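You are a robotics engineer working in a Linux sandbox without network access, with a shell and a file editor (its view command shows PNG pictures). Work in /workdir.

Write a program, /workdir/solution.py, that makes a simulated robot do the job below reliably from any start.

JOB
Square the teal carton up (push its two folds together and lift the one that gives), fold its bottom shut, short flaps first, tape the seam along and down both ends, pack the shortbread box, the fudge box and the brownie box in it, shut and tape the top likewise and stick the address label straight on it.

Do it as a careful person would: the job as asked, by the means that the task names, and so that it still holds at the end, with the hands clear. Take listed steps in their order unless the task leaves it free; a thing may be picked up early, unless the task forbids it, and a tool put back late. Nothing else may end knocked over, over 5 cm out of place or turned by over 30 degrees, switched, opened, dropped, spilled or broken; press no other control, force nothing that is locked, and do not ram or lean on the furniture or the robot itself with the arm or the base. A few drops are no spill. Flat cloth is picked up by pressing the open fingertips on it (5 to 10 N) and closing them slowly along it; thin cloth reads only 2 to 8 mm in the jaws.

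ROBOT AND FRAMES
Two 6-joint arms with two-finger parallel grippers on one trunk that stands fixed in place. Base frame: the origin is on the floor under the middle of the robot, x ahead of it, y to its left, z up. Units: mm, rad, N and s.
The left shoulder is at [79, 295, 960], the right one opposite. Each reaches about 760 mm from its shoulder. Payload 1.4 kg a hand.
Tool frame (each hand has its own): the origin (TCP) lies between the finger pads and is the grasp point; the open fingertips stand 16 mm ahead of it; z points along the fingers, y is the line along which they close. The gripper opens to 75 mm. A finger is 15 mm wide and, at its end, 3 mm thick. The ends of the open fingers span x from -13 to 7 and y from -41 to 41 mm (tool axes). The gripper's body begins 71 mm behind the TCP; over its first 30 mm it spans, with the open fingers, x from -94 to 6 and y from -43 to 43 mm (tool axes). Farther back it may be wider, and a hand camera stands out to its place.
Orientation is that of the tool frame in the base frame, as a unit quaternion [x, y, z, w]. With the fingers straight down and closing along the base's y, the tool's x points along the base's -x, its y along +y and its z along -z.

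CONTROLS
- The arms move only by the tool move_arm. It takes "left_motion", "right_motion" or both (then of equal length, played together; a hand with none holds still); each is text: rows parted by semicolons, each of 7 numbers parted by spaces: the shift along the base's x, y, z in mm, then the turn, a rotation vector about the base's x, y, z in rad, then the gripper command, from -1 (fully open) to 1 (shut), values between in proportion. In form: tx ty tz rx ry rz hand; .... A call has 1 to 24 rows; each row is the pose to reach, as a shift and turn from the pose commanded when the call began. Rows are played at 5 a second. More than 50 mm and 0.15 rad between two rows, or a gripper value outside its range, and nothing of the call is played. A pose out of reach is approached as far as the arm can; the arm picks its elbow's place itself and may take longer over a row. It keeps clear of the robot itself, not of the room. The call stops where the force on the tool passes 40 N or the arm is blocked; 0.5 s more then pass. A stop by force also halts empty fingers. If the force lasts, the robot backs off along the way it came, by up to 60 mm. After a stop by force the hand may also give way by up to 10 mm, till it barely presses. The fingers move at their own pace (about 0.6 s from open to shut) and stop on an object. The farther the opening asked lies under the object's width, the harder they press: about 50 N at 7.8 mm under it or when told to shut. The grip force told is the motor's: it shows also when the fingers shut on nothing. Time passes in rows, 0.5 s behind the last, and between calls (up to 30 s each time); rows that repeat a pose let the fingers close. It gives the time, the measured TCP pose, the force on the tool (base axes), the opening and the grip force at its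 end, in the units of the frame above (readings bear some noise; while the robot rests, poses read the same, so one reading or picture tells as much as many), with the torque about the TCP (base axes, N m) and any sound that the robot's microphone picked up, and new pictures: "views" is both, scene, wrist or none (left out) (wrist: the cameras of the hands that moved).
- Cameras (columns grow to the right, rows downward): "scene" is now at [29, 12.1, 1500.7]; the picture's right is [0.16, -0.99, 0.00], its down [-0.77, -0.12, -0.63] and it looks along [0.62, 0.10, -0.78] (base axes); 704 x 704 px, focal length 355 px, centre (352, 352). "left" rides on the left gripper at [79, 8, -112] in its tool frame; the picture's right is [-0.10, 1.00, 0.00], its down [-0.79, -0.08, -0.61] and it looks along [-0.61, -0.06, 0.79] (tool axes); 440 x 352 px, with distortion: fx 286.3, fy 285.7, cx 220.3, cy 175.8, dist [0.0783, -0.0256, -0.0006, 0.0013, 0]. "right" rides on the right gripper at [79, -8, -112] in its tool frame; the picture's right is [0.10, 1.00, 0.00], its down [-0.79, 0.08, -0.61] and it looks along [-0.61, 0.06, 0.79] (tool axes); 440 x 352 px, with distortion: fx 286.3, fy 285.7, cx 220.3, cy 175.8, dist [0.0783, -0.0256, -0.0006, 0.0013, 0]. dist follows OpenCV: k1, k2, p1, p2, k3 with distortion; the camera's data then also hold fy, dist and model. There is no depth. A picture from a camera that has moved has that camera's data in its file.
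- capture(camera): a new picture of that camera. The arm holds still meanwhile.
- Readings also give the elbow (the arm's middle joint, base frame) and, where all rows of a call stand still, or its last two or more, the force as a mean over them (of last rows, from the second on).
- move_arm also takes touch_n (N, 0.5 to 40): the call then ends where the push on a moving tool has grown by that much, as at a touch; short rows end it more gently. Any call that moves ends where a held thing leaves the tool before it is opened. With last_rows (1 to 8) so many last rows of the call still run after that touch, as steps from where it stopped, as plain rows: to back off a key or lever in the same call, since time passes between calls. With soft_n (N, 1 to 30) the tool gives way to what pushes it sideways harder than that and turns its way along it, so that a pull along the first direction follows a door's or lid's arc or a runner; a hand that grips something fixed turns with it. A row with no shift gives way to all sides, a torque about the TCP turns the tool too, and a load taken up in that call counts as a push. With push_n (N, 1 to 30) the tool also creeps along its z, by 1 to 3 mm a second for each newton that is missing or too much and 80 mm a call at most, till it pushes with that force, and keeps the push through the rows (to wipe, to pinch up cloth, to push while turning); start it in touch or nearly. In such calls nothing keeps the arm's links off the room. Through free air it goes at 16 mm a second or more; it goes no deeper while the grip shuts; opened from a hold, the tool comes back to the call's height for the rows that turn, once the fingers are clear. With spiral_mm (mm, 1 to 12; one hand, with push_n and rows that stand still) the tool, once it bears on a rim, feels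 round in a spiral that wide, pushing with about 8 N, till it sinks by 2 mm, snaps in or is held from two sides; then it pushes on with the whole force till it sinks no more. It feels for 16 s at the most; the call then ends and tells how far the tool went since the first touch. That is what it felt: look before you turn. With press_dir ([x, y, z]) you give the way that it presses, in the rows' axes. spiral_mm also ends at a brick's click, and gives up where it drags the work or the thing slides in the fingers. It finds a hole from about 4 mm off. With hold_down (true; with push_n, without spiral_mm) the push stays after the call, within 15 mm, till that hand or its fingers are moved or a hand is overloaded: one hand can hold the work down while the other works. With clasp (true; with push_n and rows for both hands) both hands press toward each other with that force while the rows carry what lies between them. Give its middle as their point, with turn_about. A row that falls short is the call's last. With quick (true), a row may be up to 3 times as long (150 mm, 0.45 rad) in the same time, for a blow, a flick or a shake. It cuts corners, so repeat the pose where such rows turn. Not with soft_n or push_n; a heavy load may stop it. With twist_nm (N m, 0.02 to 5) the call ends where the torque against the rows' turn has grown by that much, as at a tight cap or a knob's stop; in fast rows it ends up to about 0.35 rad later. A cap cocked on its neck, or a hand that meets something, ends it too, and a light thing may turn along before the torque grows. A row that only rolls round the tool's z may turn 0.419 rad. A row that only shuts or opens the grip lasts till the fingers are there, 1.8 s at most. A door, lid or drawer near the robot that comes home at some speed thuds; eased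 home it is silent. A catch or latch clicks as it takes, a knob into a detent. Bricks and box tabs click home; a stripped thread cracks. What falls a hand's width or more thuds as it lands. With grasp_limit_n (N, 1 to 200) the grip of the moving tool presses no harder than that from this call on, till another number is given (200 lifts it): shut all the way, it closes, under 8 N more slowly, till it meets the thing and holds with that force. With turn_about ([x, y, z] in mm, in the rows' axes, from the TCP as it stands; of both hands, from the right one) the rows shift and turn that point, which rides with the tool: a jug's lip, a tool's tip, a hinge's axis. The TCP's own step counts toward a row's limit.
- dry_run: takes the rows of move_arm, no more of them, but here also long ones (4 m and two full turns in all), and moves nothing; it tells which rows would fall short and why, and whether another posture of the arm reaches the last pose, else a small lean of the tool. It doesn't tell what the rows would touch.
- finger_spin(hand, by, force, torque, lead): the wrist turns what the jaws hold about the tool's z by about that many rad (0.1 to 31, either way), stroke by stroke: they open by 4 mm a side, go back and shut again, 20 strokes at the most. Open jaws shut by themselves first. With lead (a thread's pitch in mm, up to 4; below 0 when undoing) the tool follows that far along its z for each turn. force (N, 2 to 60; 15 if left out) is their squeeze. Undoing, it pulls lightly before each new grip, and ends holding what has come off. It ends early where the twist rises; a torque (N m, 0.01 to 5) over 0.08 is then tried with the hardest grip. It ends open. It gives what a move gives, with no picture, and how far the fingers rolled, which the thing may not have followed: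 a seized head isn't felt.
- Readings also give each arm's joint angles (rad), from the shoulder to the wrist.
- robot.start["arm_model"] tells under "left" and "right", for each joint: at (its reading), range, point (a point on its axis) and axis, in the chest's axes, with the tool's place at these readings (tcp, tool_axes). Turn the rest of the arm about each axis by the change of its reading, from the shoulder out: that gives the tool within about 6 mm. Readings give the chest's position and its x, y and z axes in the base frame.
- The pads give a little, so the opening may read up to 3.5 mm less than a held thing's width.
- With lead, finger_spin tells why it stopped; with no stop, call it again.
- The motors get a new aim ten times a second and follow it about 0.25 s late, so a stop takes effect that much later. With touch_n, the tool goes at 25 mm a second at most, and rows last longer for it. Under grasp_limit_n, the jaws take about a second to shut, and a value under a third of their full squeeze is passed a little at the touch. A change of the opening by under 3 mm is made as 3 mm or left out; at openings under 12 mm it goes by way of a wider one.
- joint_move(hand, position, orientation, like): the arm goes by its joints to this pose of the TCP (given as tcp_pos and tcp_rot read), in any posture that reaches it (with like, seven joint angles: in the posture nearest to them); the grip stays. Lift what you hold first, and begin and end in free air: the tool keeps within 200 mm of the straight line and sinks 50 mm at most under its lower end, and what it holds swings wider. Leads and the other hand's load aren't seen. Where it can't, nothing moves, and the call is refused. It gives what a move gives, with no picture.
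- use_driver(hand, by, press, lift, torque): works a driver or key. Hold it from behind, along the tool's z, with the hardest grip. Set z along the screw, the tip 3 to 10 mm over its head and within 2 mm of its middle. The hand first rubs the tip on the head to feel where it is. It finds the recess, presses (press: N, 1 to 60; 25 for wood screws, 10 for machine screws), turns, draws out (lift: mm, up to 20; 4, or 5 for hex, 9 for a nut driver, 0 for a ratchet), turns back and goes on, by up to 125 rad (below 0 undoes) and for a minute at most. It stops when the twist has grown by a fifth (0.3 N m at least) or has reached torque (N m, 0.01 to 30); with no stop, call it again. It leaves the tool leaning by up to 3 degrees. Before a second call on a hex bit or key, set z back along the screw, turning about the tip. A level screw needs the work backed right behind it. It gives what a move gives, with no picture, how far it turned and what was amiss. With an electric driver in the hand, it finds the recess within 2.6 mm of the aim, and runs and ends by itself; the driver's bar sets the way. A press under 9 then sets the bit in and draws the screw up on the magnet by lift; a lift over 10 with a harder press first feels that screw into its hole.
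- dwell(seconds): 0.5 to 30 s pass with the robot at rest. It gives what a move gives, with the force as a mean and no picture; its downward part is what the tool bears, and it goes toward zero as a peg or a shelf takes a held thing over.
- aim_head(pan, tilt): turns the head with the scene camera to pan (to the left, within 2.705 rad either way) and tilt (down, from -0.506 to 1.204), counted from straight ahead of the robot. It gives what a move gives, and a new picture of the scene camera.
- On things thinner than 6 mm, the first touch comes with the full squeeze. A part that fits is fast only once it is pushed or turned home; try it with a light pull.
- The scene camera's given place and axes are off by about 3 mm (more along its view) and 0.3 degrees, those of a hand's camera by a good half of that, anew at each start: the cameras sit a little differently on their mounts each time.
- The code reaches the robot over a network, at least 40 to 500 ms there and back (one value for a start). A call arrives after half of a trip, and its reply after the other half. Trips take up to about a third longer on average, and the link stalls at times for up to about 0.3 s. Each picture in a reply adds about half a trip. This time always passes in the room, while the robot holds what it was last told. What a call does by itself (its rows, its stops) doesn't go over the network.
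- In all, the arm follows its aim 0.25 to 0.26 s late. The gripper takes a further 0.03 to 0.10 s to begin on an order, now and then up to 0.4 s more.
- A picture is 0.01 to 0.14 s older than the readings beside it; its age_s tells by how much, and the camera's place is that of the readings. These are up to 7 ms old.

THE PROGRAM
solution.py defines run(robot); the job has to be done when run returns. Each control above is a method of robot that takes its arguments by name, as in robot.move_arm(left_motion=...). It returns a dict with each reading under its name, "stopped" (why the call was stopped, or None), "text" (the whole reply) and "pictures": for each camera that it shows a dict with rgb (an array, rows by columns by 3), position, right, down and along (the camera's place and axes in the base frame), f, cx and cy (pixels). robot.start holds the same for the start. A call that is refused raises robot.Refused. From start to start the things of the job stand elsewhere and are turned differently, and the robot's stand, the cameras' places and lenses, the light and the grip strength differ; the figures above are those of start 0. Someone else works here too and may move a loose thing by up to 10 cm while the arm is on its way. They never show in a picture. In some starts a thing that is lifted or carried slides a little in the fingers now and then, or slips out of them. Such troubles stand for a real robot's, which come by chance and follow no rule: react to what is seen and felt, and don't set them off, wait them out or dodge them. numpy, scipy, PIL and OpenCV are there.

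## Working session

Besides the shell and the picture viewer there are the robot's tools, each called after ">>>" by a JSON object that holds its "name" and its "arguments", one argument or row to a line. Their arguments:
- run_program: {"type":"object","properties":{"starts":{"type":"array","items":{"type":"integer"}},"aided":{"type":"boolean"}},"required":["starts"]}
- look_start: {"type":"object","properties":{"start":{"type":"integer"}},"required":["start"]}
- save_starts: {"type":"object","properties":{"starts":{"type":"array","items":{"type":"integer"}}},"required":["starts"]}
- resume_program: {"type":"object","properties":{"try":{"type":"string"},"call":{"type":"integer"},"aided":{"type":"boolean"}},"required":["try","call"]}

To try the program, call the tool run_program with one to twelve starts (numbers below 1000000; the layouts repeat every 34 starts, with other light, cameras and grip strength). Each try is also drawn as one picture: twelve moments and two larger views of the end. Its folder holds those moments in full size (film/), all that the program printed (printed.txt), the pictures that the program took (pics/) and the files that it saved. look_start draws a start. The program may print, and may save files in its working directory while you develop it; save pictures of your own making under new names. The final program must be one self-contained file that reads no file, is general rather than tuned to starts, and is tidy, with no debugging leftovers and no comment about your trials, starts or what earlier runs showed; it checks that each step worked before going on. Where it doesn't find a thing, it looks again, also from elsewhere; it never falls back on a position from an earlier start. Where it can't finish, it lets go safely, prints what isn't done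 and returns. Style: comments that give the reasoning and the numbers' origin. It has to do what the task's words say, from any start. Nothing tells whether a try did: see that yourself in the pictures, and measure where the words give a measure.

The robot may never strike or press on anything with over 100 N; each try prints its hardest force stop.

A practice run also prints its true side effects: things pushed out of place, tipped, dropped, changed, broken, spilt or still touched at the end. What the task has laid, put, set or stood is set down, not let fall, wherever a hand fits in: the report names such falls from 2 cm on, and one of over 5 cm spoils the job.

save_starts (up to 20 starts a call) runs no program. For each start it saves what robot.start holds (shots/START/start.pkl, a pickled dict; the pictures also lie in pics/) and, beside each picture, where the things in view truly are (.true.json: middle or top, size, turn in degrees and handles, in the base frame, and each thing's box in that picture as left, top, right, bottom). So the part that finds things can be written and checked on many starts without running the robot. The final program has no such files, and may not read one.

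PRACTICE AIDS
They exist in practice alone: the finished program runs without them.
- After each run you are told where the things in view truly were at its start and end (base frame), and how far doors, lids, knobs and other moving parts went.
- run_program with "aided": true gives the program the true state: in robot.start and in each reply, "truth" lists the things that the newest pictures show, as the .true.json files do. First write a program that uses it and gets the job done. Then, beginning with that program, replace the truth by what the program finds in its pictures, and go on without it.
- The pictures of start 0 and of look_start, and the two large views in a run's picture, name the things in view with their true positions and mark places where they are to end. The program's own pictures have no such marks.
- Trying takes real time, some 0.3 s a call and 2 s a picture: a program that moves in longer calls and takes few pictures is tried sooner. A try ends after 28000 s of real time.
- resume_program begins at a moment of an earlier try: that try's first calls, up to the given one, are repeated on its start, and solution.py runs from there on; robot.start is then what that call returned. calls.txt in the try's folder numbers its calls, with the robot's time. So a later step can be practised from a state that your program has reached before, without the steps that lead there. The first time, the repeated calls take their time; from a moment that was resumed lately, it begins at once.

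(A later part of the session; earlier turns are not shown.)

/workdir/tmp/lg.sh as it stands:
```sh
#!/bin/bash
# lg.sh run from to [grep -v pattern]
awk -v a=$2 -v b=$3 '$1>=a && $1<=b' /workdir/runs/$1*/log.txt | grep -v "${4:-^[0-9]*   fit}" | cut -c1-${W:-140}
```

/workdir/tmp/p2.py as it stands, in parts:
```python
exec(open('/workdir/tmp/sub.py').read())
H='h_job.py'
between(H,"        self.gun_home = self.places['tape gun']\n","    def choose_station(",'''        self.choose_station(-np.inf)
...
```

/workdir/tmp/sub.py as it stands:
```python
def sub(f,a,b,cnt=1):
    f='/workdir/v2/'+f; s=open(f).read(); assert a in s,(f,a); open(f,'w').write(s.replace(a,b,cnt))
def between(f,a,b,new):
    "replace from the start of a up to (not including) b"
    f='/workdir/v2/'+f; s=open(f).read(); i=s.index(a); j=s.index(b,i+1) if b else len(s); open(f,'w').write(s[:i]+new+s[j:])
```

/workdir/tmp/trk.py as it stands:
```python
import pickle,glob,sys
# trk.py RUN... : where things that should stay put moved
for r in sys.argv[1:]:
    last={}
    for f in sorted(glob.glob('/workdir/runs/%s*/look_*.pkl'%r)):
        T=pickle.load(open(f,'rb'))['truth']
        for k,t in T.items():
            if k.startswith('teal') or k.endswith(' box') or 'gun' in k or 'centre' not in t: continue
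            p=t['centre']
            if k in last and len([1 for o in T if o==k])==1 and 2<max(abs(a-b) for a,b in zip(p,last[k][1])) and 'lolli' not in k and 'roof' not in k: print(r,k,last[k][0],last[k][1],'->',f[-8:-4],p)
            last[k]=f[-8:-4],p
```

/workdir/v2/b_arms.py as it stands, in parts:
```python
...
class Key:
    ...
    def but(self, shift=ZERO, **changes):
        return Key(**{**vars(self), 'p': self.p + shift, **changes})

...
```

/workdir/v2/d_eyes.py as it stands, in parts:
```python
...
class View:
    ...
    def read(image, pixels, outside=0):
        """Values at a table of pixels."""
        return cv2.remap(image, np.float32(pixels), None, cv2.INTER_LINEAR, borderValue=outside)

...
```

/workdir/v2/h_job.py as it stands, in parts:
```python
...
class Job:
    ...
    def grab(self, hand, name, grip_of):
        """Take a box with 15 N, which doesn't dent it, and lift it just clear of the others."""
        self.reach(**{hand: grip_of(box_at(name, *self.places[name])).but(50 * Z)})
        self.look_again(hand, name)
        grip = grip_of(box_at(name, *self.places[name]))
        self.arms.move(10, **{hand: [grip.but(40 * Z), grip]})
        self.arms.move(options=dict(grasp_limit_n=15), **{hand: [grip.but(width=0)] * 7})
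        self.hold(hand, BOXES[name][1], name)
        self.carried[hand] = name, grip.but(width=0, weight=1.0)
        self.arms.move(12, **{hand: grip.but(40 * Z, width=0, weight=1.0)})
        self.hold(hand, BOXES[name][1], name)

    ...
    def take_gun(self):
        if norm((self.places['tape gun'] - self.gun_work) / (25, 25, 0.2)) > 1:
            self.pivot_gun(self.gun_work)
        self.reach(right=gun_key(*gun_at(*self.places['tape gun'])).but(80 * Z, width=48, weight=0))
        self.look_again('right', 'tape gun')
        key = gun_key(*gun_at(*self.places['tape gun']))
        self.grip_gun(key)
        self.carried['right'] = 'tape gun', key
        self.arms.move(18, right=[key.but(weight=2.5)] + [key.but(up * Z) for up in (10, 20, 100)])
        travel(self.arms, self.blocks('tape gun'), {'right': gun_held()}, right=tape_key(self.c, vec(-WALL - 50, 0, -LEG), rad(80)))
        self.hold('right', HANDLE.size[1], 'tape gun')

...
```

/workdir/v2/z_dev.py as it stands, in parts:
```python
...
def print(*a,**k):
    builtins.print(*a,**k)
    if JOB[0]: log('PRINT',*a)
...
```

>>> {"name": "run_program", "arguments": {
  "starts": [24,13,0,1,3,5,20,26],
  "aided": true
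}}

```text
start 24: the program ran to its end; ended at 674 s after 250 calls; force stops 0; side effects: oc carton back bottom is still touched; oc gun is still touched; picture: runs/086_start24/film.png
truly, at the start (base frame, mm): teal carton middle [475.0, -55.0, 742.0], turned -90.0 degrees; shortbread box middle [335.0, 226.0, 759.0], turned 105.0 degrees; teal carton inside top [430.0, -55.0, 818.0], turned -90.0 degrees; fudge box middle [483.0, 241.0, 756.0], turned 157.0 degrees; brownie box middle [641.0, -105.0, 758.0], turned -86.0 degrees; address label middle [593.0, 195.0, 815.0], turned -90.0 degrees; teal carton back bottom flap middle [386.0, -205.0, 751.0], turned to 0.0 degrees (shut 90.0, open 0.0); teal carton front bottom flap middle [386.0, -55.0, 742.0], turned to 0.0 degrees (shut 90.0, open 0.0); teal carton left bottom flap middle [390.0, -25.0, 748.0], turned to 0.0 degrees (shut 90.0, open 0.0); teal carton back wall middle [475.0, -205.0, 751.0], turned to 178.0 degrees (shut 90.0, open 0.0); swirl lollipop middle [448.0, 408.0, 779.0], turned -90.0 degrees; peppermint stick middle [401.0, 408.0, 772.0], turned 0.0 degrees; teal carton left wall middle [475.0, -25.0, 748.0], turned to 2.0 degrees (shut 90.0, open 0.0); teal carton back top flap middle [564.0, -205.0, 751.0], turned to 0.0 degrees (shut 90.0, open 0.0); green-dotted tree biscuit middle [555.0, 386.0, 783.0], turned 0.0 degrees; label feeder middle [631.0, 195.0, 777.0], turned -90.0 degrees
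truly, at the end (base frame, mm): teal carton middle [525.0, -57.0, 869.0], turned 122.0 degrees; shortbread box middle [335.0, 226.0, 759.0], turned 105.0 degrees; fudge box middle [483.0, 241.0, 756.0], turned 157.0 degrees; brownie box middle [449.0, 152.0, 758.0], turned -78.0 degrees; address label middle [593.0, 195.0, 815.0], turned -90.0 degrees; teal carton back bottom flap middle [418.0, -122.0, 941.0], turned to 52.3 degrees (shut 90.0, open 0.0); red tape gun middle [635.0, -287.0, 996.0], turned 124.0 degrees; teal carton front bottom flap middle [502.0, -72.0, 947.0], turned to 43.5 degrees (shut 90.0, open 0.0); teal carton back wall middle [394.0, -138.0, 866.0], turned to 91.0 degrees (shut 90.0, open 0.0); teal carton left bottom flap middle [496.0, -156.0, 914.0], turned to 90.7 degrees (shut 90.0, open 0.0); teal carton back top flap middle [398.0, -135.0, 778.0], turned to 4.9 degrees (shut 90.0, open 0.0); teal carton left wall middle [517.0, -188.0, 868.0], turned to 89.0 degrees (shut 90.0, open 0.0); teal carton front top flap middle [526.0, -57.0, 780.0], turned to 1.2 degrees (shut 90.0, open 0.0); teal carton left top flap middle [518.0, -187.0, 783.0], turned to -0.0 degrees (shut 90.0, open 0.0); carton leaflet middle [789.0, -80.0, 873.0], turned -90.0 degrees; label feeder middle [631.0, 195.0, 777.0], turned -90.0 degrees
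truly, parts that move: teal carton back bottom flap turns from 90 (shut) to 0 (open) degrees: 0 at the start, -57.8 to 75.5 on the way, 52.3 at the end; teal carton front bottom flap turns from 90 (shut) to 0 (open) degrees: 0 at the start, -1.5 to 75.3 on the way, 43.5 at the end; teal carton left bottom flap turns from 90 (shut) to 0 (open) degrees: 0 at the start, 0 to 150.8 on the way, 90.7 at the end; teal carton back wall turns from 90 (shut) to 0 (open) degrees: 178 at the start, 45 to 178 on the way, 91 at the end; teal carton left wall turns from 90 (shut) to 0 (open) degrees: 2 at the start, 2 to 135 on the way, 89 at the end; teal carton back top flap turns from 90 (shut) to 0 (open) degrees: 0 at the start, -4.6 to 4.9 on the way, 4.9 at the end; teal carton left top flap turns from 90 (shut) to 0 (open) degrees: 0 at the start, 0 to 0 on the way, -0 at the end; teal carton front top flap turns from 90 (shut) to 0 (open) degrees: 0 at the start, 0 to 2.2 on the way, 1.2 at the end
trying again: the brownie box has moved
TROUBLE PicklingError("Can't pickle <class '<run_path>.Key'>: import of module '<run_path>' failed") [('tape', 2371), ('strip', 2367), ('shut_long', 2290), ('looked', 2568)]
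1:83 2:120 3:158 4:230

start 13: the program ran to its end; ended at 813 s after 317 calls; force stops 0; side effects: oc carton back bottom is still touched; oc carton front bottom is still touched; oc gun is still touched; picture: runs/086_start13/film.png
truly, at the start (base frame, mm): teal carton middle [375.0, -205.0, 742.0], turned -90.0 degrees; shortbread box middle [329.0, 86.0, 759.0], turned -27.0 degrees; teal carton inside top [330.0, -205.0, 818.0], turned -90.0 degrees; fudge box middle [404.0, -41.0, 756.0], turned -17.0 degrees; brownie box middle [560.0, -170.0, 758.0], turned -90.0 degrees; address label middle [493.0, 45.0, 815.0], turned -90.0 degrees; teal carton front bottom flap middle [286.0, -205.0, 742.0], turned to 0.0 degrees (shut 90.0, open 0.0); teal carton left bottom flap middle [290.0, -175.0, 748.0], turned to 0.0 degrees (shut 90.0, open 0.0); teal carton left wall middle [375.0, -175.0, 748.0], turned to 2.0 degrees (shut 90.0, open 0.0); teal carton back bottom flap middle [286.0, -355.0, 751.0], turned to 0.0 degrees (shut 90.0, open 0.0); teal carton back wall middle [375.0, -355.0, 751.0], turned to 178.0 degrees (shut 90.0, open 0.0); swirl lollipop middle [348.0, 258.0, 779.0], turned -90.0 degrees; peppermint stick middle [301.0, 258.0, 772.0], turned 0.0 degrees; teal carton left top flap middle [460.0, -175.0, 748.0], turned to 0.0 degrees (shut 90.0, open 0.0); teal carton front top flap middle [464.0, -205.0, 742.0], turned to 0.0 degrees (shut 90.0, open 0.0); red-dotted tree biscuit middle [455.0, 192.0, 779.0], turned 0.0 degrees
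truly, at the end (base frame, mm): teal carton middle [532.0, -89.0, 866.0], turned 130.0 degrees; fudge box middle [239.0, -519.0, 756.0], turned -99.0 degrees; red tape gun middle [630.0, -321.0, 1004.0], turned 129.0 degrees; teal carton back bottom flap middle [444.0, -164.0, 917.0], turned to 90.3 degrees (shut 90.0, open 0.0); teal carton front bottom flap middle [503.0, -114.0, 917.0], turned to 90.3 degrees (shut 90.0, open 0.0); teal carton back wall middle [415.0, -189.0, 866.0], turned to 89.8 degrees (shut 90.0, open 0.0); teal carton left bottom flap middle [518.0, -191.0, 913.0], turned to 90.0 degrees (shut 90.0, open 0.0); teal carton left wall middle [542.0, -220.0, 866.0], turned to 90.2 degrees (shut 90.0, open 0.0); carton leaflet middle [726.0, -215.0, 873.0], turned -82.0 degrees; window handle middle [879.0, -494.0, 1327.0], turned to 0.0 degrees (shut 0.0, open 90.0)
truly, parts that move: teal carton front bottom flap turns from 90 (shut) to 0 (open) degrees: 0 at the start, -9 to 90.3 on the way, 90.3 at the end; teal carton left bottom flap turns from 90 (shut) to 0 (open) degrees: 0 at the start, 0 to 122.2 on the way, 90 at the end; teal carton left wall turns from 90 (shut) to 0 (open) degrees: 2 at the start, 2 to 135 on the way, 90.2 at the end; teal carton back bottom flap turns from 90 (shut) to 0 (open) degrees: 0 at the start, -45.7 to 90.3 on the way, 90.3 at the end; teal carton back wall turns from 90 (shut) to 0 (open) degrees: 178 at the start, 45 to 178 on the way, 89.8 at the end; teal carton left top flap turns from 90 (shut) to 0 (open) degrees: 0 at the start, -0.1 to 0 on the way, -0.1 at the end; teal carton front top flap turns from 90 (shut) to 0 (open) degrees: 0 at the start, -0.1 to 3.1 on the way, 1 at the end; teal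 carton back top flap turns from 90 (shut) to 0 (open) degrees: 0 at the start, -3.6 to 1.3 on the way, 1.3 at the end
trying again: the carton does not look as it should
trying again: a flap could not be bent
TROUBLE PicklingError("Can't pickle <class '<run_path>.Key'>: import of module '<run_path>' failed") [('tape', 2371), ('strip', 2367), ('shut_long', 2290), ('looked', 2568)]
1:132 2:163 3:210 4:297

start 0: the program ran to its end; ended at 742 s after 263 calls; force stops 0; side effects: oc carton back bottom is still touched; oc carton front bottom is still touched; oc gun is still touched; picture: runs/086_start0/film.png
truly, at the start (base frame, mm): teal carton middle [486.0, -29.0, 742.0], turned -80.0 degrees; shortbread box middle [407.0, 251.0, 759.0], turned 3.0 degrees; teal carton inside top [442.0, -37.0, 818.0], turned -80.0 degrees; fudge box middle [555.0, 188.0, 756.0], turned -115.0 degrees; brownie box middle [649.0, 81.0, 758.0], turned 11.0 degrees; address label middle [687.0, 233.0, 815.0], turned -115.0 degrees; teal carton front bottom flap middle [398.0, -45.0, 742.0], turned to 0.0 degrees (shut 90.0, open 0.0); teal carton left bottom flap middle [397.0, -15.0, 748.0], turned to 0.0 degrees (shut 90.0, open 0.0); peppermint stick middle [451.0, 408.0, 772.0], turned 0.0 degrees; swirl lollipop middle [498.0, 408.0, 779.0], turned -90.0 degrees; teal carton back bottom flap middle [425.0, -193.0, 751.0], turned to 0.0 degrees (shut 90.0, open 0.0); swirl lollipop middle [498.0, 468.0, 779.0], turned -90.0 degrees; teal carton left wall middle [480.0, 0.0, 748.0], turned to 2.0 degrees (shut 90.0, open 0.0); red-dotted tree biscuit middle [605.0, 342.0, 779.0], turned 0.0 degrees; teal carton back wall middle [512.0, -177.0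, 751.0], turned to 178.0 degrees (shut 90.0, open 0.0); biscuit holder middle [560.0, 408.0, 755.0], turned -90.0 degrees
truly, at the end (base frame, mm): teal carton middle [553.0, -25.0, 866.0], turned 133.0 degrees; shortbread box middle [407.0, 251.0, 759.0], turned 3.0 degrees; fudge box middle [555.0, 188.0, 756.0], turned -115.0 degrees; brownie box middle [389.0, 164.0, 758.0], turned 1.0 degrees; address label middle [687.0, 233.0, 815.0], turned -115.0 degrees; red tape gun middle [670.0, -252.0, 993.0], turned 131.0 degrees; teal carton front bottom flap middle [525.0, -51.0, 917.0], turned to 90.3 degrees (shut 90.0, open 0.0); teal carton back wall middle [440.0, -129.0, 866.0], turned to 90.2 degrees (shut 90.0, open 0.0); teal carton left bottom flap middle [543.0, -128.0, 913.0], turned to 90.4 degrees (shut 90.0, open 0.0); teal carton back top flap middle [441.0, -128.0, 778.0], turned to 2.1 degrees (shut 90.0, open 0.0); teal carton front top flap middle [553.0, -26.0, 778.0], turned to 0.5 degrees (shut 90.0, open 0.0); teal carton left wall middle [569.0, -156.0, 866.0], turned to 89.7 degrees (shut 90.0, open 0.0); teal carton left top flap middle [569.0, -156.0, 782.0], turned to 0.2 degrees (shut 90.0, open 0.0); carton leaflet middle [824.0, -126.0, 873.0], turned -92.0 degrees; label feeder middle [721.0, 217.0, 777.0], turned -115.0 degrees; red-dotted tree biscuit middle [605.0, 342.0, 779.0], turned 0.0 degrees
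truly, parts that move: teal carton front bottom flap turns from 90 (shut) to 0 (open) degrees: 0 at the start, -1.5 to 90.3 on the way, 90.3 at the end; teal carton left bottom flap turns from 90 (shut) to 0 (open) degrees: 0 at the start, 0 to 147.6 on the way, 90.4 at the end; teal carton back bottom flap turns from 90 (shut) to 0 (open) degrees: 0 at the start, -59.1 to 90.3 on the way, 90.3 at the end; teal carton left wall turns from 90 (shut) to 0 (open) degrees: 2 at the start, 2 to 135 on the way, 89.7 at the end; teal carton back wall turns from 90 (shut) to 0 (open) degrees: 178 at the start, 45 to 178 on the way, 90.2 at the end; teal carton left top flap turns from 90 (shut) to 0 (open) degrees: 0 at the start, 0 to 0.4 on the way, 0.2 at the end; teal carton front top flap turns from 90 (shut) to 0 (open) degrees: 0 at the start, 0 to 2.7 on the way, 0.5 at the end; teal carton back top flap turns from 90 (shut) to 0 (open) degrees: 0 at the start, -4.7 to 2.2 on the way, 2.1 at the end
trying again: stopped in row 6 (right hand): the held thing left the tool; the commanded pose is now the measured one
TROUBLE PicklingError("Can't pickle <class '<run_path>.Key'>: import of module '<run_path>' failed") [('tape', 2371), ('strip', 2367), ('shut_long', 2290), ('looked', 2568)]
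1:108 2:127 3:166 4:232

start 1: the program ran to its end; ended at 779 s after 276 calls; force stops 0; side effects: oc carton back bottom is still touched; oc carton front bottom is still touched; oc gun is still touched; picture: runs/086_start1/film.png
truly, at the start (base frame, mm): teal carton middle [386.0, -149.0, 742.0], turned -85.0 degrees; shortbread box middle [458.0, 19.0, 759.0], turned 18.0 degrees; teal carton inside top [341.0, -153.0, 818.0], turned -85.0 degrees; fudge box middle [426.0, 113.0, 756.0], turned -13.0 degrees; brownie box middle [663.0, -52.0, 758.0], turned 94.0 degrees; address label middle [589.0, 118.0, 815.0], turned -94.0 degrees; teal carton back wall middle [398.0, -298.0, 751.0], turned to 178.0 degrees (shut 90.0, open 0.0); teal carton back bottom flap middle [310.0, -306.0, 751.0], turned to 0.0 degrees (shut 90.0, open 0.0); teal carton front bottom flap middle [297.0, -156.0, 742.0], turned to 0.0 degrees (shut 90.0, open 0.0); teal carton left wall middle [383.0, -119.0, 748.0], turned to 2.0 degrees (shut 90.0, open 0.0); teal carton left bottom flap middle [299.0, -126.0, 748.0], turned to 0.0 degrees (shut 90.0, open 0.0); teal carton back top flap middle [487.0, -291.0, 751.0], turned to 0.0 degrees (shut 90.0, open 0.0); teal carton front top flap middle [474.0, -141.0, 742.0], turned to 0.0 degrees (shut 90.0, open 0.0); teal carton left top flap middle [468.0, -112.0, 748.0], turned to 0.0 degrees (shut 90.0, open 0.0); peppermint stick middle [401.0, 308.0, 772.0], turned 0.0 degrees; swirl lollipop middle [448.0, 308.0, 779.0], turned -90.0 degrees
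truly, at the end (base frame, mm): teal carton middle [545.0, -65.0, 866.0], turned 130.0 degrees; shortbread box middle [336.0, 71.0, 759.0], turned 101.0 degrees; red tape gun middle [644.0, -295.0, 996.0], turned 130.0 degrees; teal carton front bottom flap middle [515.0, -90.0, 917.0], turned to 90.3 degrees (shut 90.0, open 0.0); teal carton back wall middle [427.0, -164.0, 866.0], turned to 90.1 degrees (shut 90.0, open 0.0); teal carton left bottom flap middle [530.0, -167.0, 913.0], turned to 90.0 degrees (shut 90.0, open 0.0); teal carton left wall middle [554.0, -196.0, 866.0], turned to 89.9 degrees (shut 90.0, open 0.0); carton leaflet middle [820.0, -231.0, 873.0], turned -89.0 degrees
truly, parts that move: teal carton back wall turns from 90 (shut) to 0 (open) degrees: 178 at the start, 45 to 178 on the way, 90.1 at the end; teal carton back bottom flap turns from 90 (shut) to 0 (open) degrees: 0 at the start, -59.9 to 90.3 on the way, 90.3 at the end; teal carton front bottom flap turns from 90 (shut) to 0 (open) degrees: 0 at the start, -1.5 to 90.3 on the way, 90.3 at the end; teal carton left wall turns from 90 (shut) to 0 (open) degrees: 2 at the start, 2 to 135 on the way, 89.9 at the end; teal carton left bottom flap turns from 90 (shut) to 0 (open) degrees: 0 at the start, 0 to 139.4 on the way, 90 at the end; teal carton back top flap turns from 90 (shut) to 0 (open) degrees: 0 at the start, -1.2 to 1.9 on the way, 1.2 at the end; teal carton front top flap turns from 90 (shut) to 0 (open) degrees: 0 at the start, 0 to 2.3 on the way, 1.1 at the end; teal carton left top flap turns from 90 (shut) to 0 (open) degrees: 0 at the start, -0.4 to 0 on the way, -0.4 at the end
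trying again: the flap is not in the jaws
TROUBLE PicklingError("Can't pickle <class '<run_path>.Key'>: import of module '<run_path>' failed") [('tape', 2371), ('strip', 2367), ('shut_long', 2290), ('looked', 2568)]
1:74 2:116 3:190 4:256

start 3: the program ran to its end; ended at 714 s after 253 calls; force stops 0; side effects: oc carton back bottom is still touched; oc carton front bottom is still touched; oc gun is still touched; picture: runs/086_start3/film.png
truly, at the start (base frame, mm): shortbread box middle [281.0, -4.0, 759.0], turned 100.0 degrees; teal carton inside top [330.0, -205.0, 818.0], turned -90.0 degrees; fudge box middle [406.0, -51.0, 756.0], turned -8.0 degrees; brownie box middle [560.0, -170.0, 758.0], turned -90.0 degrees; address label middle [493.0, 45.0, 815.0], turned -90.0 degrees; swirl lollipop middle [348.0, 318.0, 779.0], turned -90.0 degrees; swirl lollipop middle [348.0, 258.0, 779.0], turned -90.0 degrees; teal carton back bottom flap middle [286.0, -355.0, 751.0], turned to 0.0 degrees (shut 90.0, open 0.0); peppermint stick middle [301.0, 258.0, 772.0], turned 0.0 degrees; teal carton front bottom flap middle [286.0, -205.0, 742.0], turned to 0.0 degrees (shut 90.0, open 0.0); gingerbread roof middle [455.0, 324.0, 792.0], turned 0.0 degrees; teal carton left bottom flap middle [290.0, -175.0, 748.0], turned to 0.0 degrees (shut 90.0, open 0.0); teal carton back wall middle [375.0, -355.0, 751.0], turned to 178.0 degrees (shut 90.0, open 0.0); gingerbread roof middle [455.0, 280.0, 792.0], turned 0.0 degrees; teal carton left wall middle [375.0, -175.0, 748.0], turned to 2.0 degrees (shut 90.0, open 0.0); biscuit holder middle [410.0, 258.0, 755.0], turned -90.0 degrees
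truly, at the end (base frame, mm): teal carton middle [529.0, -112.0, 866.0], turned 125.0 degrees; shortbread box middle [324.0, 57.0, 759.0], turned 160.0 degrees; fudge box middle [235.0, -521.0, 756.0], turned -74.0 degrees; brownie box middle [262.0, -23.0, 758.0], turned 119.0 degrees; address label middle [493.0, 45.0, 815.0], turned -90.0 degrees; red tape gun middle [601.0, -360.0, 1011.0], turned 111.0 degrees; teal carton front bottom flap middle [498.0, -133.0, 917.0], turned to 90.3 degrees (shut 90.0, open 0.0); teal carton back wall middle [402.0, -198.0, 866.0], turned to 90.8 degrees (shut 90.0, open 0.0); teal carton left bottom flap middle [505.0, -211.0, 913.0], turned to 90.1 degrees (shut 90.0, open 0.0); teal carton back top flap middle [403.0, -197.0, 778.0], turned to 1.1 degrees (shut 90.0, open 0.0); teal carton left wall middle [527.0, -242.0, 866.0], turned to 89.2 degrees (shut 90.0, open 0.0); label feeder middle [531.0, 45.0, 777.0], turned -90.0 degrees; teal carton left top flap middle [527.0, -243.0, 782.0], turned to -0.5 degrees (shut 90.0, open 0.0); carton leaflet middle [730.0, -211.0, 873.0], turned -83.0 degrees; biscuit holder middle [410.0, 258.0, 755.0], turned -90.0 degrees; window handle middle [879.0, -494.0, 1327.0], turned to 0.0 degrees (shut 0.0, open 90.0)
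truly, parts that move: teal carton back bottom flap turns from 90 (shut) to 0 (open) degrees: 0 at the start, -45.1 to 90.1 on the way, 90.1 at the end; teal carton front bottom flap turns from 90 (shut) to 0 (open) degrees: 0 at the start, -5.4 to 90.3 on the way, 90.3 at the end; teal carton left bottom flap turns from 90 (shut) to 0 (open) degrees: 0 at the start, 0 to 144.6 on the way, 90.1 at the end; teal carton back wall turns from 90 (shut) to 0 (open) degrees: 178 at the start, 45 to 178 on the way, 90.8 at the end; teal carton left wall turns from 90 (shut) to 0 (open) degrees: 2 at the start, 2 to 135 on the way, 89.2 at the end; teal carton left top flap turns from 90 (shut) to 0 (open) degrees: 0 at the start, -0.9 to 0 on the way, -0.5 at the end; teal carton front top flap turns from 90 (shut) to 0 (open) degrees: 0 at the start, 0 to 5.2 on the way, 0.9 at the end; teal carton back top flap turns from 90 (shut) to 0 (open) degrees: 0 at the start, -5 to 1.1 on the way, 1.1 at the end
TROUBLE PicklingError("Can't pickle <class '<run_path>.Key'>: import of module '<run_path>' failed") [('tape', 2371), ('strip', 2367), ('shut_long', 2290), ('looked', 2568)]
1:75 2:118 3:160 4:233

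start 5: the program ran to its end; ended at 878 s after 296 calls; force stops 0; side effects: oc carton back bottom is still touched; oc carton front bottom is still touched; oc gun is still touched; picture: runs/086_start5/film.png
truly, at the start (base frame, mm): teal carton middle [470.0, -224.0, 742.0], turned -59.0 degrees; shortbread box middle [450.0, 98.0, 759.0], turned 26.0 degrees; teal carton inside top [431.0, -246.0, 818.0], turned -59.0 degrees; fudge box middle [550.0, -24.0, 756.0], turned -90.0 degrees; brownie box middle [689.0, -85.0, 758.0], turned -82.0 degrees; address label middle [649.0, 80.0, 815.0], turned -110.0 degrees; peppermint stick middle [451.0, 258.0, 772.0], turned 0.0 degrees; swirl lollipop middle [498.0, 258.0, 779.0], turned -90.0 degrees; teal carton left bottom flap middle [381.0, -241.0, 748.0], turned to 0.0 degrees (shut 90.0, open 0.0); teal carton front bottom flap middle [393.0, -269.0, 742.0], turned to 0.0 degrees (shut 90.0, open 0.0); teal carton left wall middle [454.0, -198.0, 748.0], turned to 2.0 degrees (shut 90.0, open 0.0); swirl lollipop middle [498.0, 318.0, 779.0], turned -90.0 degrees; red-dotted tree biscuit middle [605.0, 192.0, 779.0], turned 0.0 degrees; biscuit holder middle [560.0, 258.0, 755.0], turned -90.0 degrees; green-dotted tree biscuit middle [605.0, 236.0, 783.0], turned 0.0 degrees; teal carton left top flap middle [527.0, -154.0, 748.0], turned to 0.0 degrees (shut 90.0, open 0.0)
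truly, at the end (base frame, mm): teal carton middle [553.0, -68.0, 866.0], turned 131.0 degrees; red tape gun middle [655.0, -304.0, 992.0], turned 130.0 degrees; teal carton back bottom flap middle [466.0, -144.0, 917.0], turned to 90.3 degrees (shut 90.0, open 0.0); teal carton front bottom flap middle [524.0, -93.0, 917.0], turned to 90.3 degrees (shut 90.0, open 0.0); teal carton back wall middle [437.0, -169.0, 866.0], turned to 90.2 degrees (shut 90.0, open 0.0); teal carton left bottom flap middle [540.0, -170.0, 913.0], turned to 90.1 degrees (shut 90.0, open 0.0); teal carton back top flap middle [437.0, -169.0, 778.0], turned to 0.7 degrees (shut 90.0, open 0.0); teal carton left wall middle [565.0, -199.0, 866.0], turned to 89.8 degrees (shut 90.0, open 0.0); teal carton left top flap middle [565.0, -199.0, 782.0], turned to 0.0 degrees (shut 90.0, open 0.0); carton leaflet middle [856.0, -249.0, 873.0], turned -86.0 degrees
truly, parts that move: teal carton left bottom flap turns from 90 (shut) to 0 (open) degrees: 0 at the start, 0 to 146.6 on the way, 90.1 at the end; teal carton front bottom flap turns from 90 (shut) to 0 (open) degrees: 0 at the start, -3.8 to 90.3 on the way, 90.3 at the end; teal carton left wall turns from 90 (shut) to 0 (open) degrees: 2 at the start, 2 to 135 on the way, 89.8 at the end; teal carton left top flap turns from 90 (shut) to 0 (open) degrees: 0 at the start, 0 to 0 on the way, 0 at the end; teal carton back bottom flap turns from 90 (shut) to 0 (open) degrees: 0 at the start, -58.1 to 90.3 on the way, 90.3 at the end; teal carton front top flap turns from 90 (shut) to 0 (open) degrees: 0 at the start, 0 to 2.4 on the way, 1.7 at the end; teal carton back wall turns from 90 (shut) to 0 (open) degrees: 178 at the start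, 45 to 178 on the way, 90.2 at the end; teal carton back top flap turns from 90 (shut) to 0 (open) degrees: 0 at the start, -1.3 to 1 on the way, 0.7 at the end
trying again: the flap is not in the jaws
TROUBLE PicklingError("Can't pickle <class '<run_path>.Key'>: import of module '<run_path>' failed") [('tape', 2371), ('strip', 2367), ('shut_long', 2290), ('looked', 2568)]
1:91 2:141 3:204 4:276

start 20: the program ran to its end; ended at 719 s after 242 calls; force stops 0; side effects: oc carton back bottom is still touched; oc carton front bottom is still touched; oc gun is still touched; picture: runs/086_start20/film.png
truly, at the start (base frame, mm): teal carton middle [350.0, -118.0, 742.0], turned -96.0 degrees; shortbread box middle [348.0, 76.0, 759.0], turned -161.0 degrees; teal carton inside top [305.0, -113.0, 818.0], turned -96.0 degrees; fudge box middle [281.0, 189.0, 756.0], turned -161.0 degrees; brownie box middle [550.0, -100.0, 758.0], turned -84.0 degrees; address label middle [505.0, 171.0, 815.0], turned -94.0 degrees; teal carton front bottom flap middle [261.0, -109.0, 742.0], turned to 0.0 degrees (shut 90.0, open 0.0); teal carton back bottom flap middle [246.0, -258.0, 751.0], turned to 0.0 degrees (shut 90.0, open 0.0); teal carton left bottom flap middle [268.0, -79.0, 748.0], turned to 0.0 degrees (shut 90.0, open 0.0); teal carton back wall middle [335.0, -267.0, 751.0], turned to 178.0 degrees (shut 90.0, open 0.0); teal carton left wall middle [353.0, -88.0, 748.0], turned to 2.0 degrees (shut 90.0, open 0.0); swirl lollipop middle [348.0, 358.0, 779.0], turned -90.0 degrees; red-dotted tree biscuit middle [455.0, 292.0, 779.0], turned 0.0 degrees; teal carton front top flap middle [438.0, -127.0, 742.0], turned to 0.0 degrees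 (shut 90.0, open 0.0); teal carton left top flap middle [437.0, -96.0, 748.0], turned to 0.0 degrees (shut 90.0, open 0.0); teal carton back top flap middle [423.0, -276.0, 751.0], turned to 0.0 degrees (shut 90.0, open 0.0)
truly, at the end (base frame, mm): teal carton middle [523.0, -76.0, 866.0], turned 132.0 degrees; shortbread box middle [348.0, 76.0, 759.0], turned -161.0 degrees; brownie box middle [263.0, -421.0, 758.0], turned -101.0 degrees; red tape gun middle [626.0, -303.0, 1002.0], turned 125.0 degrees; teal carton back bottom flap middle [436.0, -152.0, 917.0], turned to 90.3 degrees (shut 90.0, open 0.0); teal carton front bottom flap middle [494.0, -101.0, 917.0], turned to 90.3 degrees (shut 90.0, open 0.0); teal carton back wall middle [408.0, -177.0, 866.0], turned to 90.3 degrees (shut 90.0, open 0.0); teal carton left bottom flap middle [511.0, -178.0, 913.0], turned to 90.0 degrees (shut 90.0, open 0.0); teal carton back top flap middle [408.0, -177.0, 778.0], turned to 0.4 degrees (shut 90.0, open 0.0); teal carton front top flap middle [522.0, -76.0, 778.0], turned to 1.9 degrees (shut 90.0, open 0.0); teal carton left wall middle [536.0, -206.0, 866.0], turned to 89.7 degrees (shut 90.0, open 0.0); teal carton left top flap middle [536.0, -206.0, 782.0], turned to 0.2 degrees (shut 90.0, open 0.0); carton leaflet middle [706.0, -131.0, 873.0], turned -87.0 degrees; window handle middle [879.0, -394.0, 1327.0], turned to 0.0 degrees (shut 0.0, open 90.0)
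truly, parts that move: teal carton front bottom flap turns from 90 (shut) to 0 (open) degrees: 0 at the start, 0 to 90.3 on the way, 90.3 at the end; teal carton back bottom flap turns from 90 (shut) to 0 (open) degrees: 0 at the start, -46.5 to 90.3 on the way, 90.3 at the end; teal carton left bottom flap turns from 90 (shut) to 0 (open) degrees: 0 at the start, 0 to 137.9 on the way, 90 at the end; teal carton back wall turns from 90 (shut) to 0 (open) degrees: 178 at the start, 45 to 178 on the way, 90.3 at the end; teal carton left wall turns from 90 (shut) to 0 (open) degrees: 2 at the start, 2 to 135 on the way, 89.7 at the end; teal carton front top flap turns from 90 (shut) to 0 (open) degrees: 0 at the start, 0 to 1.9 on the way, 1.9 at the end; teal carton left top flap turns from 90 (shut) to 0 (open) degrees: 0 at the start, 0 to 0.3 on the way, 0.2 at the end; teal carton back top flap turns from 90 (shut) to 0 (open) degrees: 0 at the start, -1.3 to 1.9 on the way, 0.4 at the end
TROUBLE PicklingError("Can't pickle <class '<run_path>.Key'>: import of module '<run_path>' failed") [('tape', 2371), ('strip', 2367), ('shut_long', 2290), ('looked', 2568)]
1:92 2:110 3:150 4:222

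start 26: the program ran to its end; ended at 728 s after 257 calls; force stops 0; side effects: oc carton back bottom is still touched; oc carton front bottom is still touched; oc gun is still touched; picture: runs/086_start26/film.png
truly, at the start (base frame, mm): teal carton middle [401.0, -10.0, 742.0], turned -103.0 degrees; shortbread box middle [308.0, 197.0, 759.0], turned 95.0 degrees; teal carton inside top [357.0, 0.0, 818.0], turned -103.0 degrees; fudge box middle [407.0, 189.0, 756.0], turned -73.0 degrees; brownie box middle [602.0, -61.0, 758.0], turned -80.0 degrees; address label middle [560.0, 266.0, 815.0], turned -89.0 degrees; teal carton back bottom flap middle [281.0, -136.0, 751.0], turned to 0.0 degrees (shut 90.0, open 0.0); teal carton back wall middle [368.0, -156.0, 751.0], turned to 178.0 degrees (shut 90.0, open 0.0); teal carton front bottom flap middle [314.0, 10.0, 742.0], turned to 0.0 degrees (shut 90.0, open 0.0); teal carton left bottom flap middle [324.0, 39.0, 748.0], turned to 0.0 degrees (shut 90.0, open 0.0); teal carton left wall middle [407.0, 20.0, 748.0], turned to 2.0 degrees (shut 90.0, open 0.0); teal carton back top flap middle [454.0, -175.0, 751.0], turned to 0.0 degrees (shut 90.0, open 0.0); teal carton front top flap middle [487.0, -29.0, 742.0], turned to 0.0 degrees (shut 90.0, open 0.0); teal carton left top flap middle [490.0, 1.0, 748.0], turned to 0.0 degrees (shut 90.0, open 0.0); swirl lollipop middle [398.0, 458.0, 779.0], turned -90.0 degrees; peppermint stick middle [351.0, 458.0, 772.0], turned 0.0 degrees
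truly, at the end (base frame, mm): teal carton middle [526.0, -9.0, 866.0], turned 134.0 degrees; shortbread box middle [308.0, 197.0, 759.0], turned 95.0 degrees; fudge box middle [407.0, 189.0, 756.0], turned -73.0 degrees; brownie box middle [273.0, -325.0, 758.0], turned -81.0 degrees; red tape gun middle [633.0, -241.0, 998.0], turned 131.0 degrees; teal carton back bottom flap middle [441.0, -88.0, 917.0], turned to 90.3 degrees (shut 90.0, open 0.0); teal carton front bottom flap middle [498.0, -35.0, 917.0], turned to 90.3 degrees (shut 90.0, open 0.0); teal carton back wall middle [414.0, -114.0, 866.0], turned to 90.4 degrees (shut 90.0, open 0.0); teal carton left bottom flap middle [517.0, -111.0, 913.0], turned to 90.0 degrees (shut 90.0, open 0.0); teal carton left wall middle [543.0, -139.0, 866.0], turned to 89.6 degrees (shut 90.0, open 0.0); carton leaflet middle [772.0, -67.0, 873.0], turned -90.0 degrees; window handle middle [929.0, -294.0, 1327.0], turned to 0.0 degrees (shut 0.0, open 90.0)
truly, parts that move: teal carton back bottom flap turns from 90 (shut) to 0 (open) degrees: 0 at the start, -57.7 to 90.3 on the way, 90.3 at the end; teal carton back wall turns from 90 (shut) to 0 (open) degrees: 178 at the start, 45 to 178 on the way, 90.4 at the end; teal carton front bottom flap turns from 90 (shut) to 0 (open) degrees: 0 at the start, -4.7 to 90.3 on the way, 90.3 at the end; teal carton left bottom flap turns from 90 (shut) to 0 (open) degrees: 0 at the start, 0 to 147.7 on the way, 90 at the end; teal carton left wall turns from 90 (shut) to 0 (open) degrees: 2 at the start, 2 to 135 on the way, 89.6 at the end; teal carton back top flap turns from 90 (shut) to 0 (open) degrees: 0 at the start, -3.9 to 1.5 on the way, 1.5 at the end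; teal carton front top flap turns from 90 (shut) to 0 (open) degrees: 0 at the start, -0.1 to 2.2 on the way, 0.8 at the end; teal carton left top flap turns from 90 (shut) to 0 (open) degrees: 0 at the start, 0 to 0.4 on the way, 0.3 at the end
trying again: the shortbread box has moved
TROUBLE PicklingError("Can't pickle <class '<run_path>.Key'>: import of module '<run_path>' failed") [('tape', 2371), ('strip', 2367), ('shut_long', 2290), ('looked', 2568)]
1:99 2:132 3:172 4:237
```

```bash
cd /workdir; python3 - <<'E'
exec(open('/workdir/tmp/sub.py').read())
sub('h_job.py',"self.carried[hand] = name, grip.but(width=0, weight=1.0)","self.carried[hand] = [name, grip.but(width=0, weight=1.0)]")
sub('h_job.py',"self.carried['right'] = 'tape gun', key","self.carried['right'] = ['tape gun', key]")
E
W=125 tmp/lg.sh 086_start24 84 250 "hold\|   [lr] \| plan_" | cut -c1-125; python3 tmp/trk.py 086_start13 086_start3 086_start20 086_start5 086_start0| grep -v biscuit
```

```text
85   fit right 20 649,-106,90 0.72 0.67
85 again right brownie box 649,-106,90 true 641,-105,758,-86,0
92 PRINT trying again: the brownie box has moved
92 LET_GO
98   fit left 30 389,104,121 0.73 0.88
101   fit right 30 396,106,121 1.00 0.85
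101 locate brownie box 396,106,121 true 392,114,758,-58,0
101 RELAY brownie box
104   fit left 20 391,104,121 0.76 1.00
104 again left brownie box 391,104,121 true 392,114,758,-58,0
111 again left brownie box 450,141,100 true 449,152,758,-78,0
113   carton 30 0.97 462,-137 y-89 t0 s2 f0,0,0,0 true 469,-129 y-89 t0 s2 f0,0,0,0
113 SLIDE_FLAT
115   carton 12 0.91 463,-139 y-89 t0 s2 f0,0,0,0 true 469,-129 y-89 t0 s2 f0,0,0,0
120   carton 30 0.99 472,-155 y-89 t0 s2 f0,0,0,0 true 480,-147 y-89 t0 s2 f0,0,0,0
120 ===== 2 square the carton up 307.3
120 SWING
120 PRY_FLAP
123   carton 12 0.89 471,-156 y-90 t0 s2 f0,0,0,0 true 479,-146 y-90 t0 s2 f0,0,0,0
140   carton 30 0.97 485,-156 y-85 t0 s2 f0,0,-34,0 true 493,-149 y-85 t0 s2 f0,0,-34,0
142   carton 12 0.97 484,-155 y-85 t0 s2 f0,0,-34,0 true 493,-149 y-86 t0 s2 f0,0,-31,0
152 STAND
158   carton 30 0.93 470,-114 y-48 t1 s86 f-31,-3,2,5 true 473,-103 y-47 t1 s86 f-31,-3,2,5
158 ===== 3 fold the bottom 420.8
158 CENTRE
158 BEND left
160   carton 12 0.96 470,-115 y-49 t1 s87 f-30,-4,2,5 true 475,-105 y-48 t1 s89 f-32,0,0,0
170   carton 30 0.94 470,-116 y-48 t1 s85 f-32,22,3,5 true 473,-106 y-47 t1 s85 f-32,22,3,5
170 BEND right
172   carton 12 0.93 470,-117 y-48 t1 s85 f-32,21,3,7 true 474,-108 y-48 t1 s88 f-32,25,0,0
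182   carton 30 0.89 468,-112 y-47 t1 s84 f-32,20,3,29 true 471,-102 y-47 t1 s84 f-32,20,3,29
182 CENTRE
182 FOLD_SHORT
185   carton 12 0.88 468,-112 y-48 t1 s85 f-32,20,3,29 true 472,-104 y-48 t1 s87 f-32,25,0,24
198   carton 30 0.73 461,-103 y-50 t1 s90 f-32,90,3,90 true 466,-98 y-50 t1 s90 f-32,90,3,90
198 CENTRE
200   carton 12 0.72 461,-102 y-50 t1 s90 f-32,90,3,90 true 464,-96 y-49 t1 s87 f-32,81,-1,91
205   carton 30 0.73 466,-129 y-49 t1 s90 f-31,90,2,90 true 469,-122 y-51 t1 s90 f-31,90,2,90
205 BEND back
207   carton 12 0.74 465,-128 y-49 t1 s90 f-31,90,2,90 true 469,-121 y-49 t1 s87 f-31,81,-1,91
217   carton 30 0.76 468,-129 y-50 t1 s90 f-30,90,43,90 true 472,-121 y-51 t1 s90 f-31,90,43,90
217 BEND front
220   carton 12 0.69 467,-130 y-49 t1 s90 f-29,90,42,90 true 472,-121 y-49 t1 s87 f-31,84,43,91
230   carton 30 0.77 466,-126 y-48 t1 s90 f42,90,39,90 true 471,-118 y-48 t1 s90 f42,90,39,90
230 ===== 4 tape the bottom 625.3
230 TAKE_GUN
230 PIVOT_GUN
232   fit right 20 510,-441,4 1.00 0.69
232 again right tape gun 510,-441,4 true 510,-428,769,5
240   fit right 20 434,-444,51 0.91 1.00
240 again right tape gun 434,-444,51 true 449,-431,769,53
245 SHUT_LONG
249 PRINT TROUBLE PicklingError("Can't pickle <class '<run_path>.Key'>: import of module '<run_path>' failed") [('tape', 2371
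249 PRINT 1:83 2:120 3:158 4:230
086_start13 carton leaflet 0166 [690.0, -230.0, 873.0] -> 0187 [704.0, -225.0, 873.0]
086_start20 carton leaflet 0113 [694.0, -135.0, 873.0] -> 0177 [706.0, -131.0, 873.0]
```

```bash
cd /workdir; ls runs/086_start24/pics | tail -3; ls runs/086_start24/film; python3 - <<'E'
from PIL import Image
import glob
f=sorted(glob.glob('/workdir/runs/086_start24/pics/*scene.png'))
a=Image.open(f[-2]).crop((230,190,470,400)).resize((600,525),Image.LANCZOS)
g=sorted(glob.glob('/workdir/runs/086_start24/film/*.png')); b=Image.open(g[-1]); print(b.size,g[-3:]); 
b=b.resize((int(b.width*525/b.height),525))
o=Image.new('RGB',(600+b.width,525)); o.paste(a,(0,0)); o.paste(b,(600,0)); o.save('/workdir/tmp/s.png')
E
```

```text
285_scene.png
286_scene.json
286_scene.png
00_0s.png
01_49s.png
02_92s.png
03_146s.png
04_228s.png
05_307s.png
06_428s.png
07_483s.png
08_528s.png
09_581s.png
10_625s.png
11_674s.png
(640, 400) ['/workdir/runs/086_start24/film/09_581s.png', '/workdir/runs/086_start24/film/10_625s.png', '/workdir/runs/086_start24/film/11_674s.png']
```

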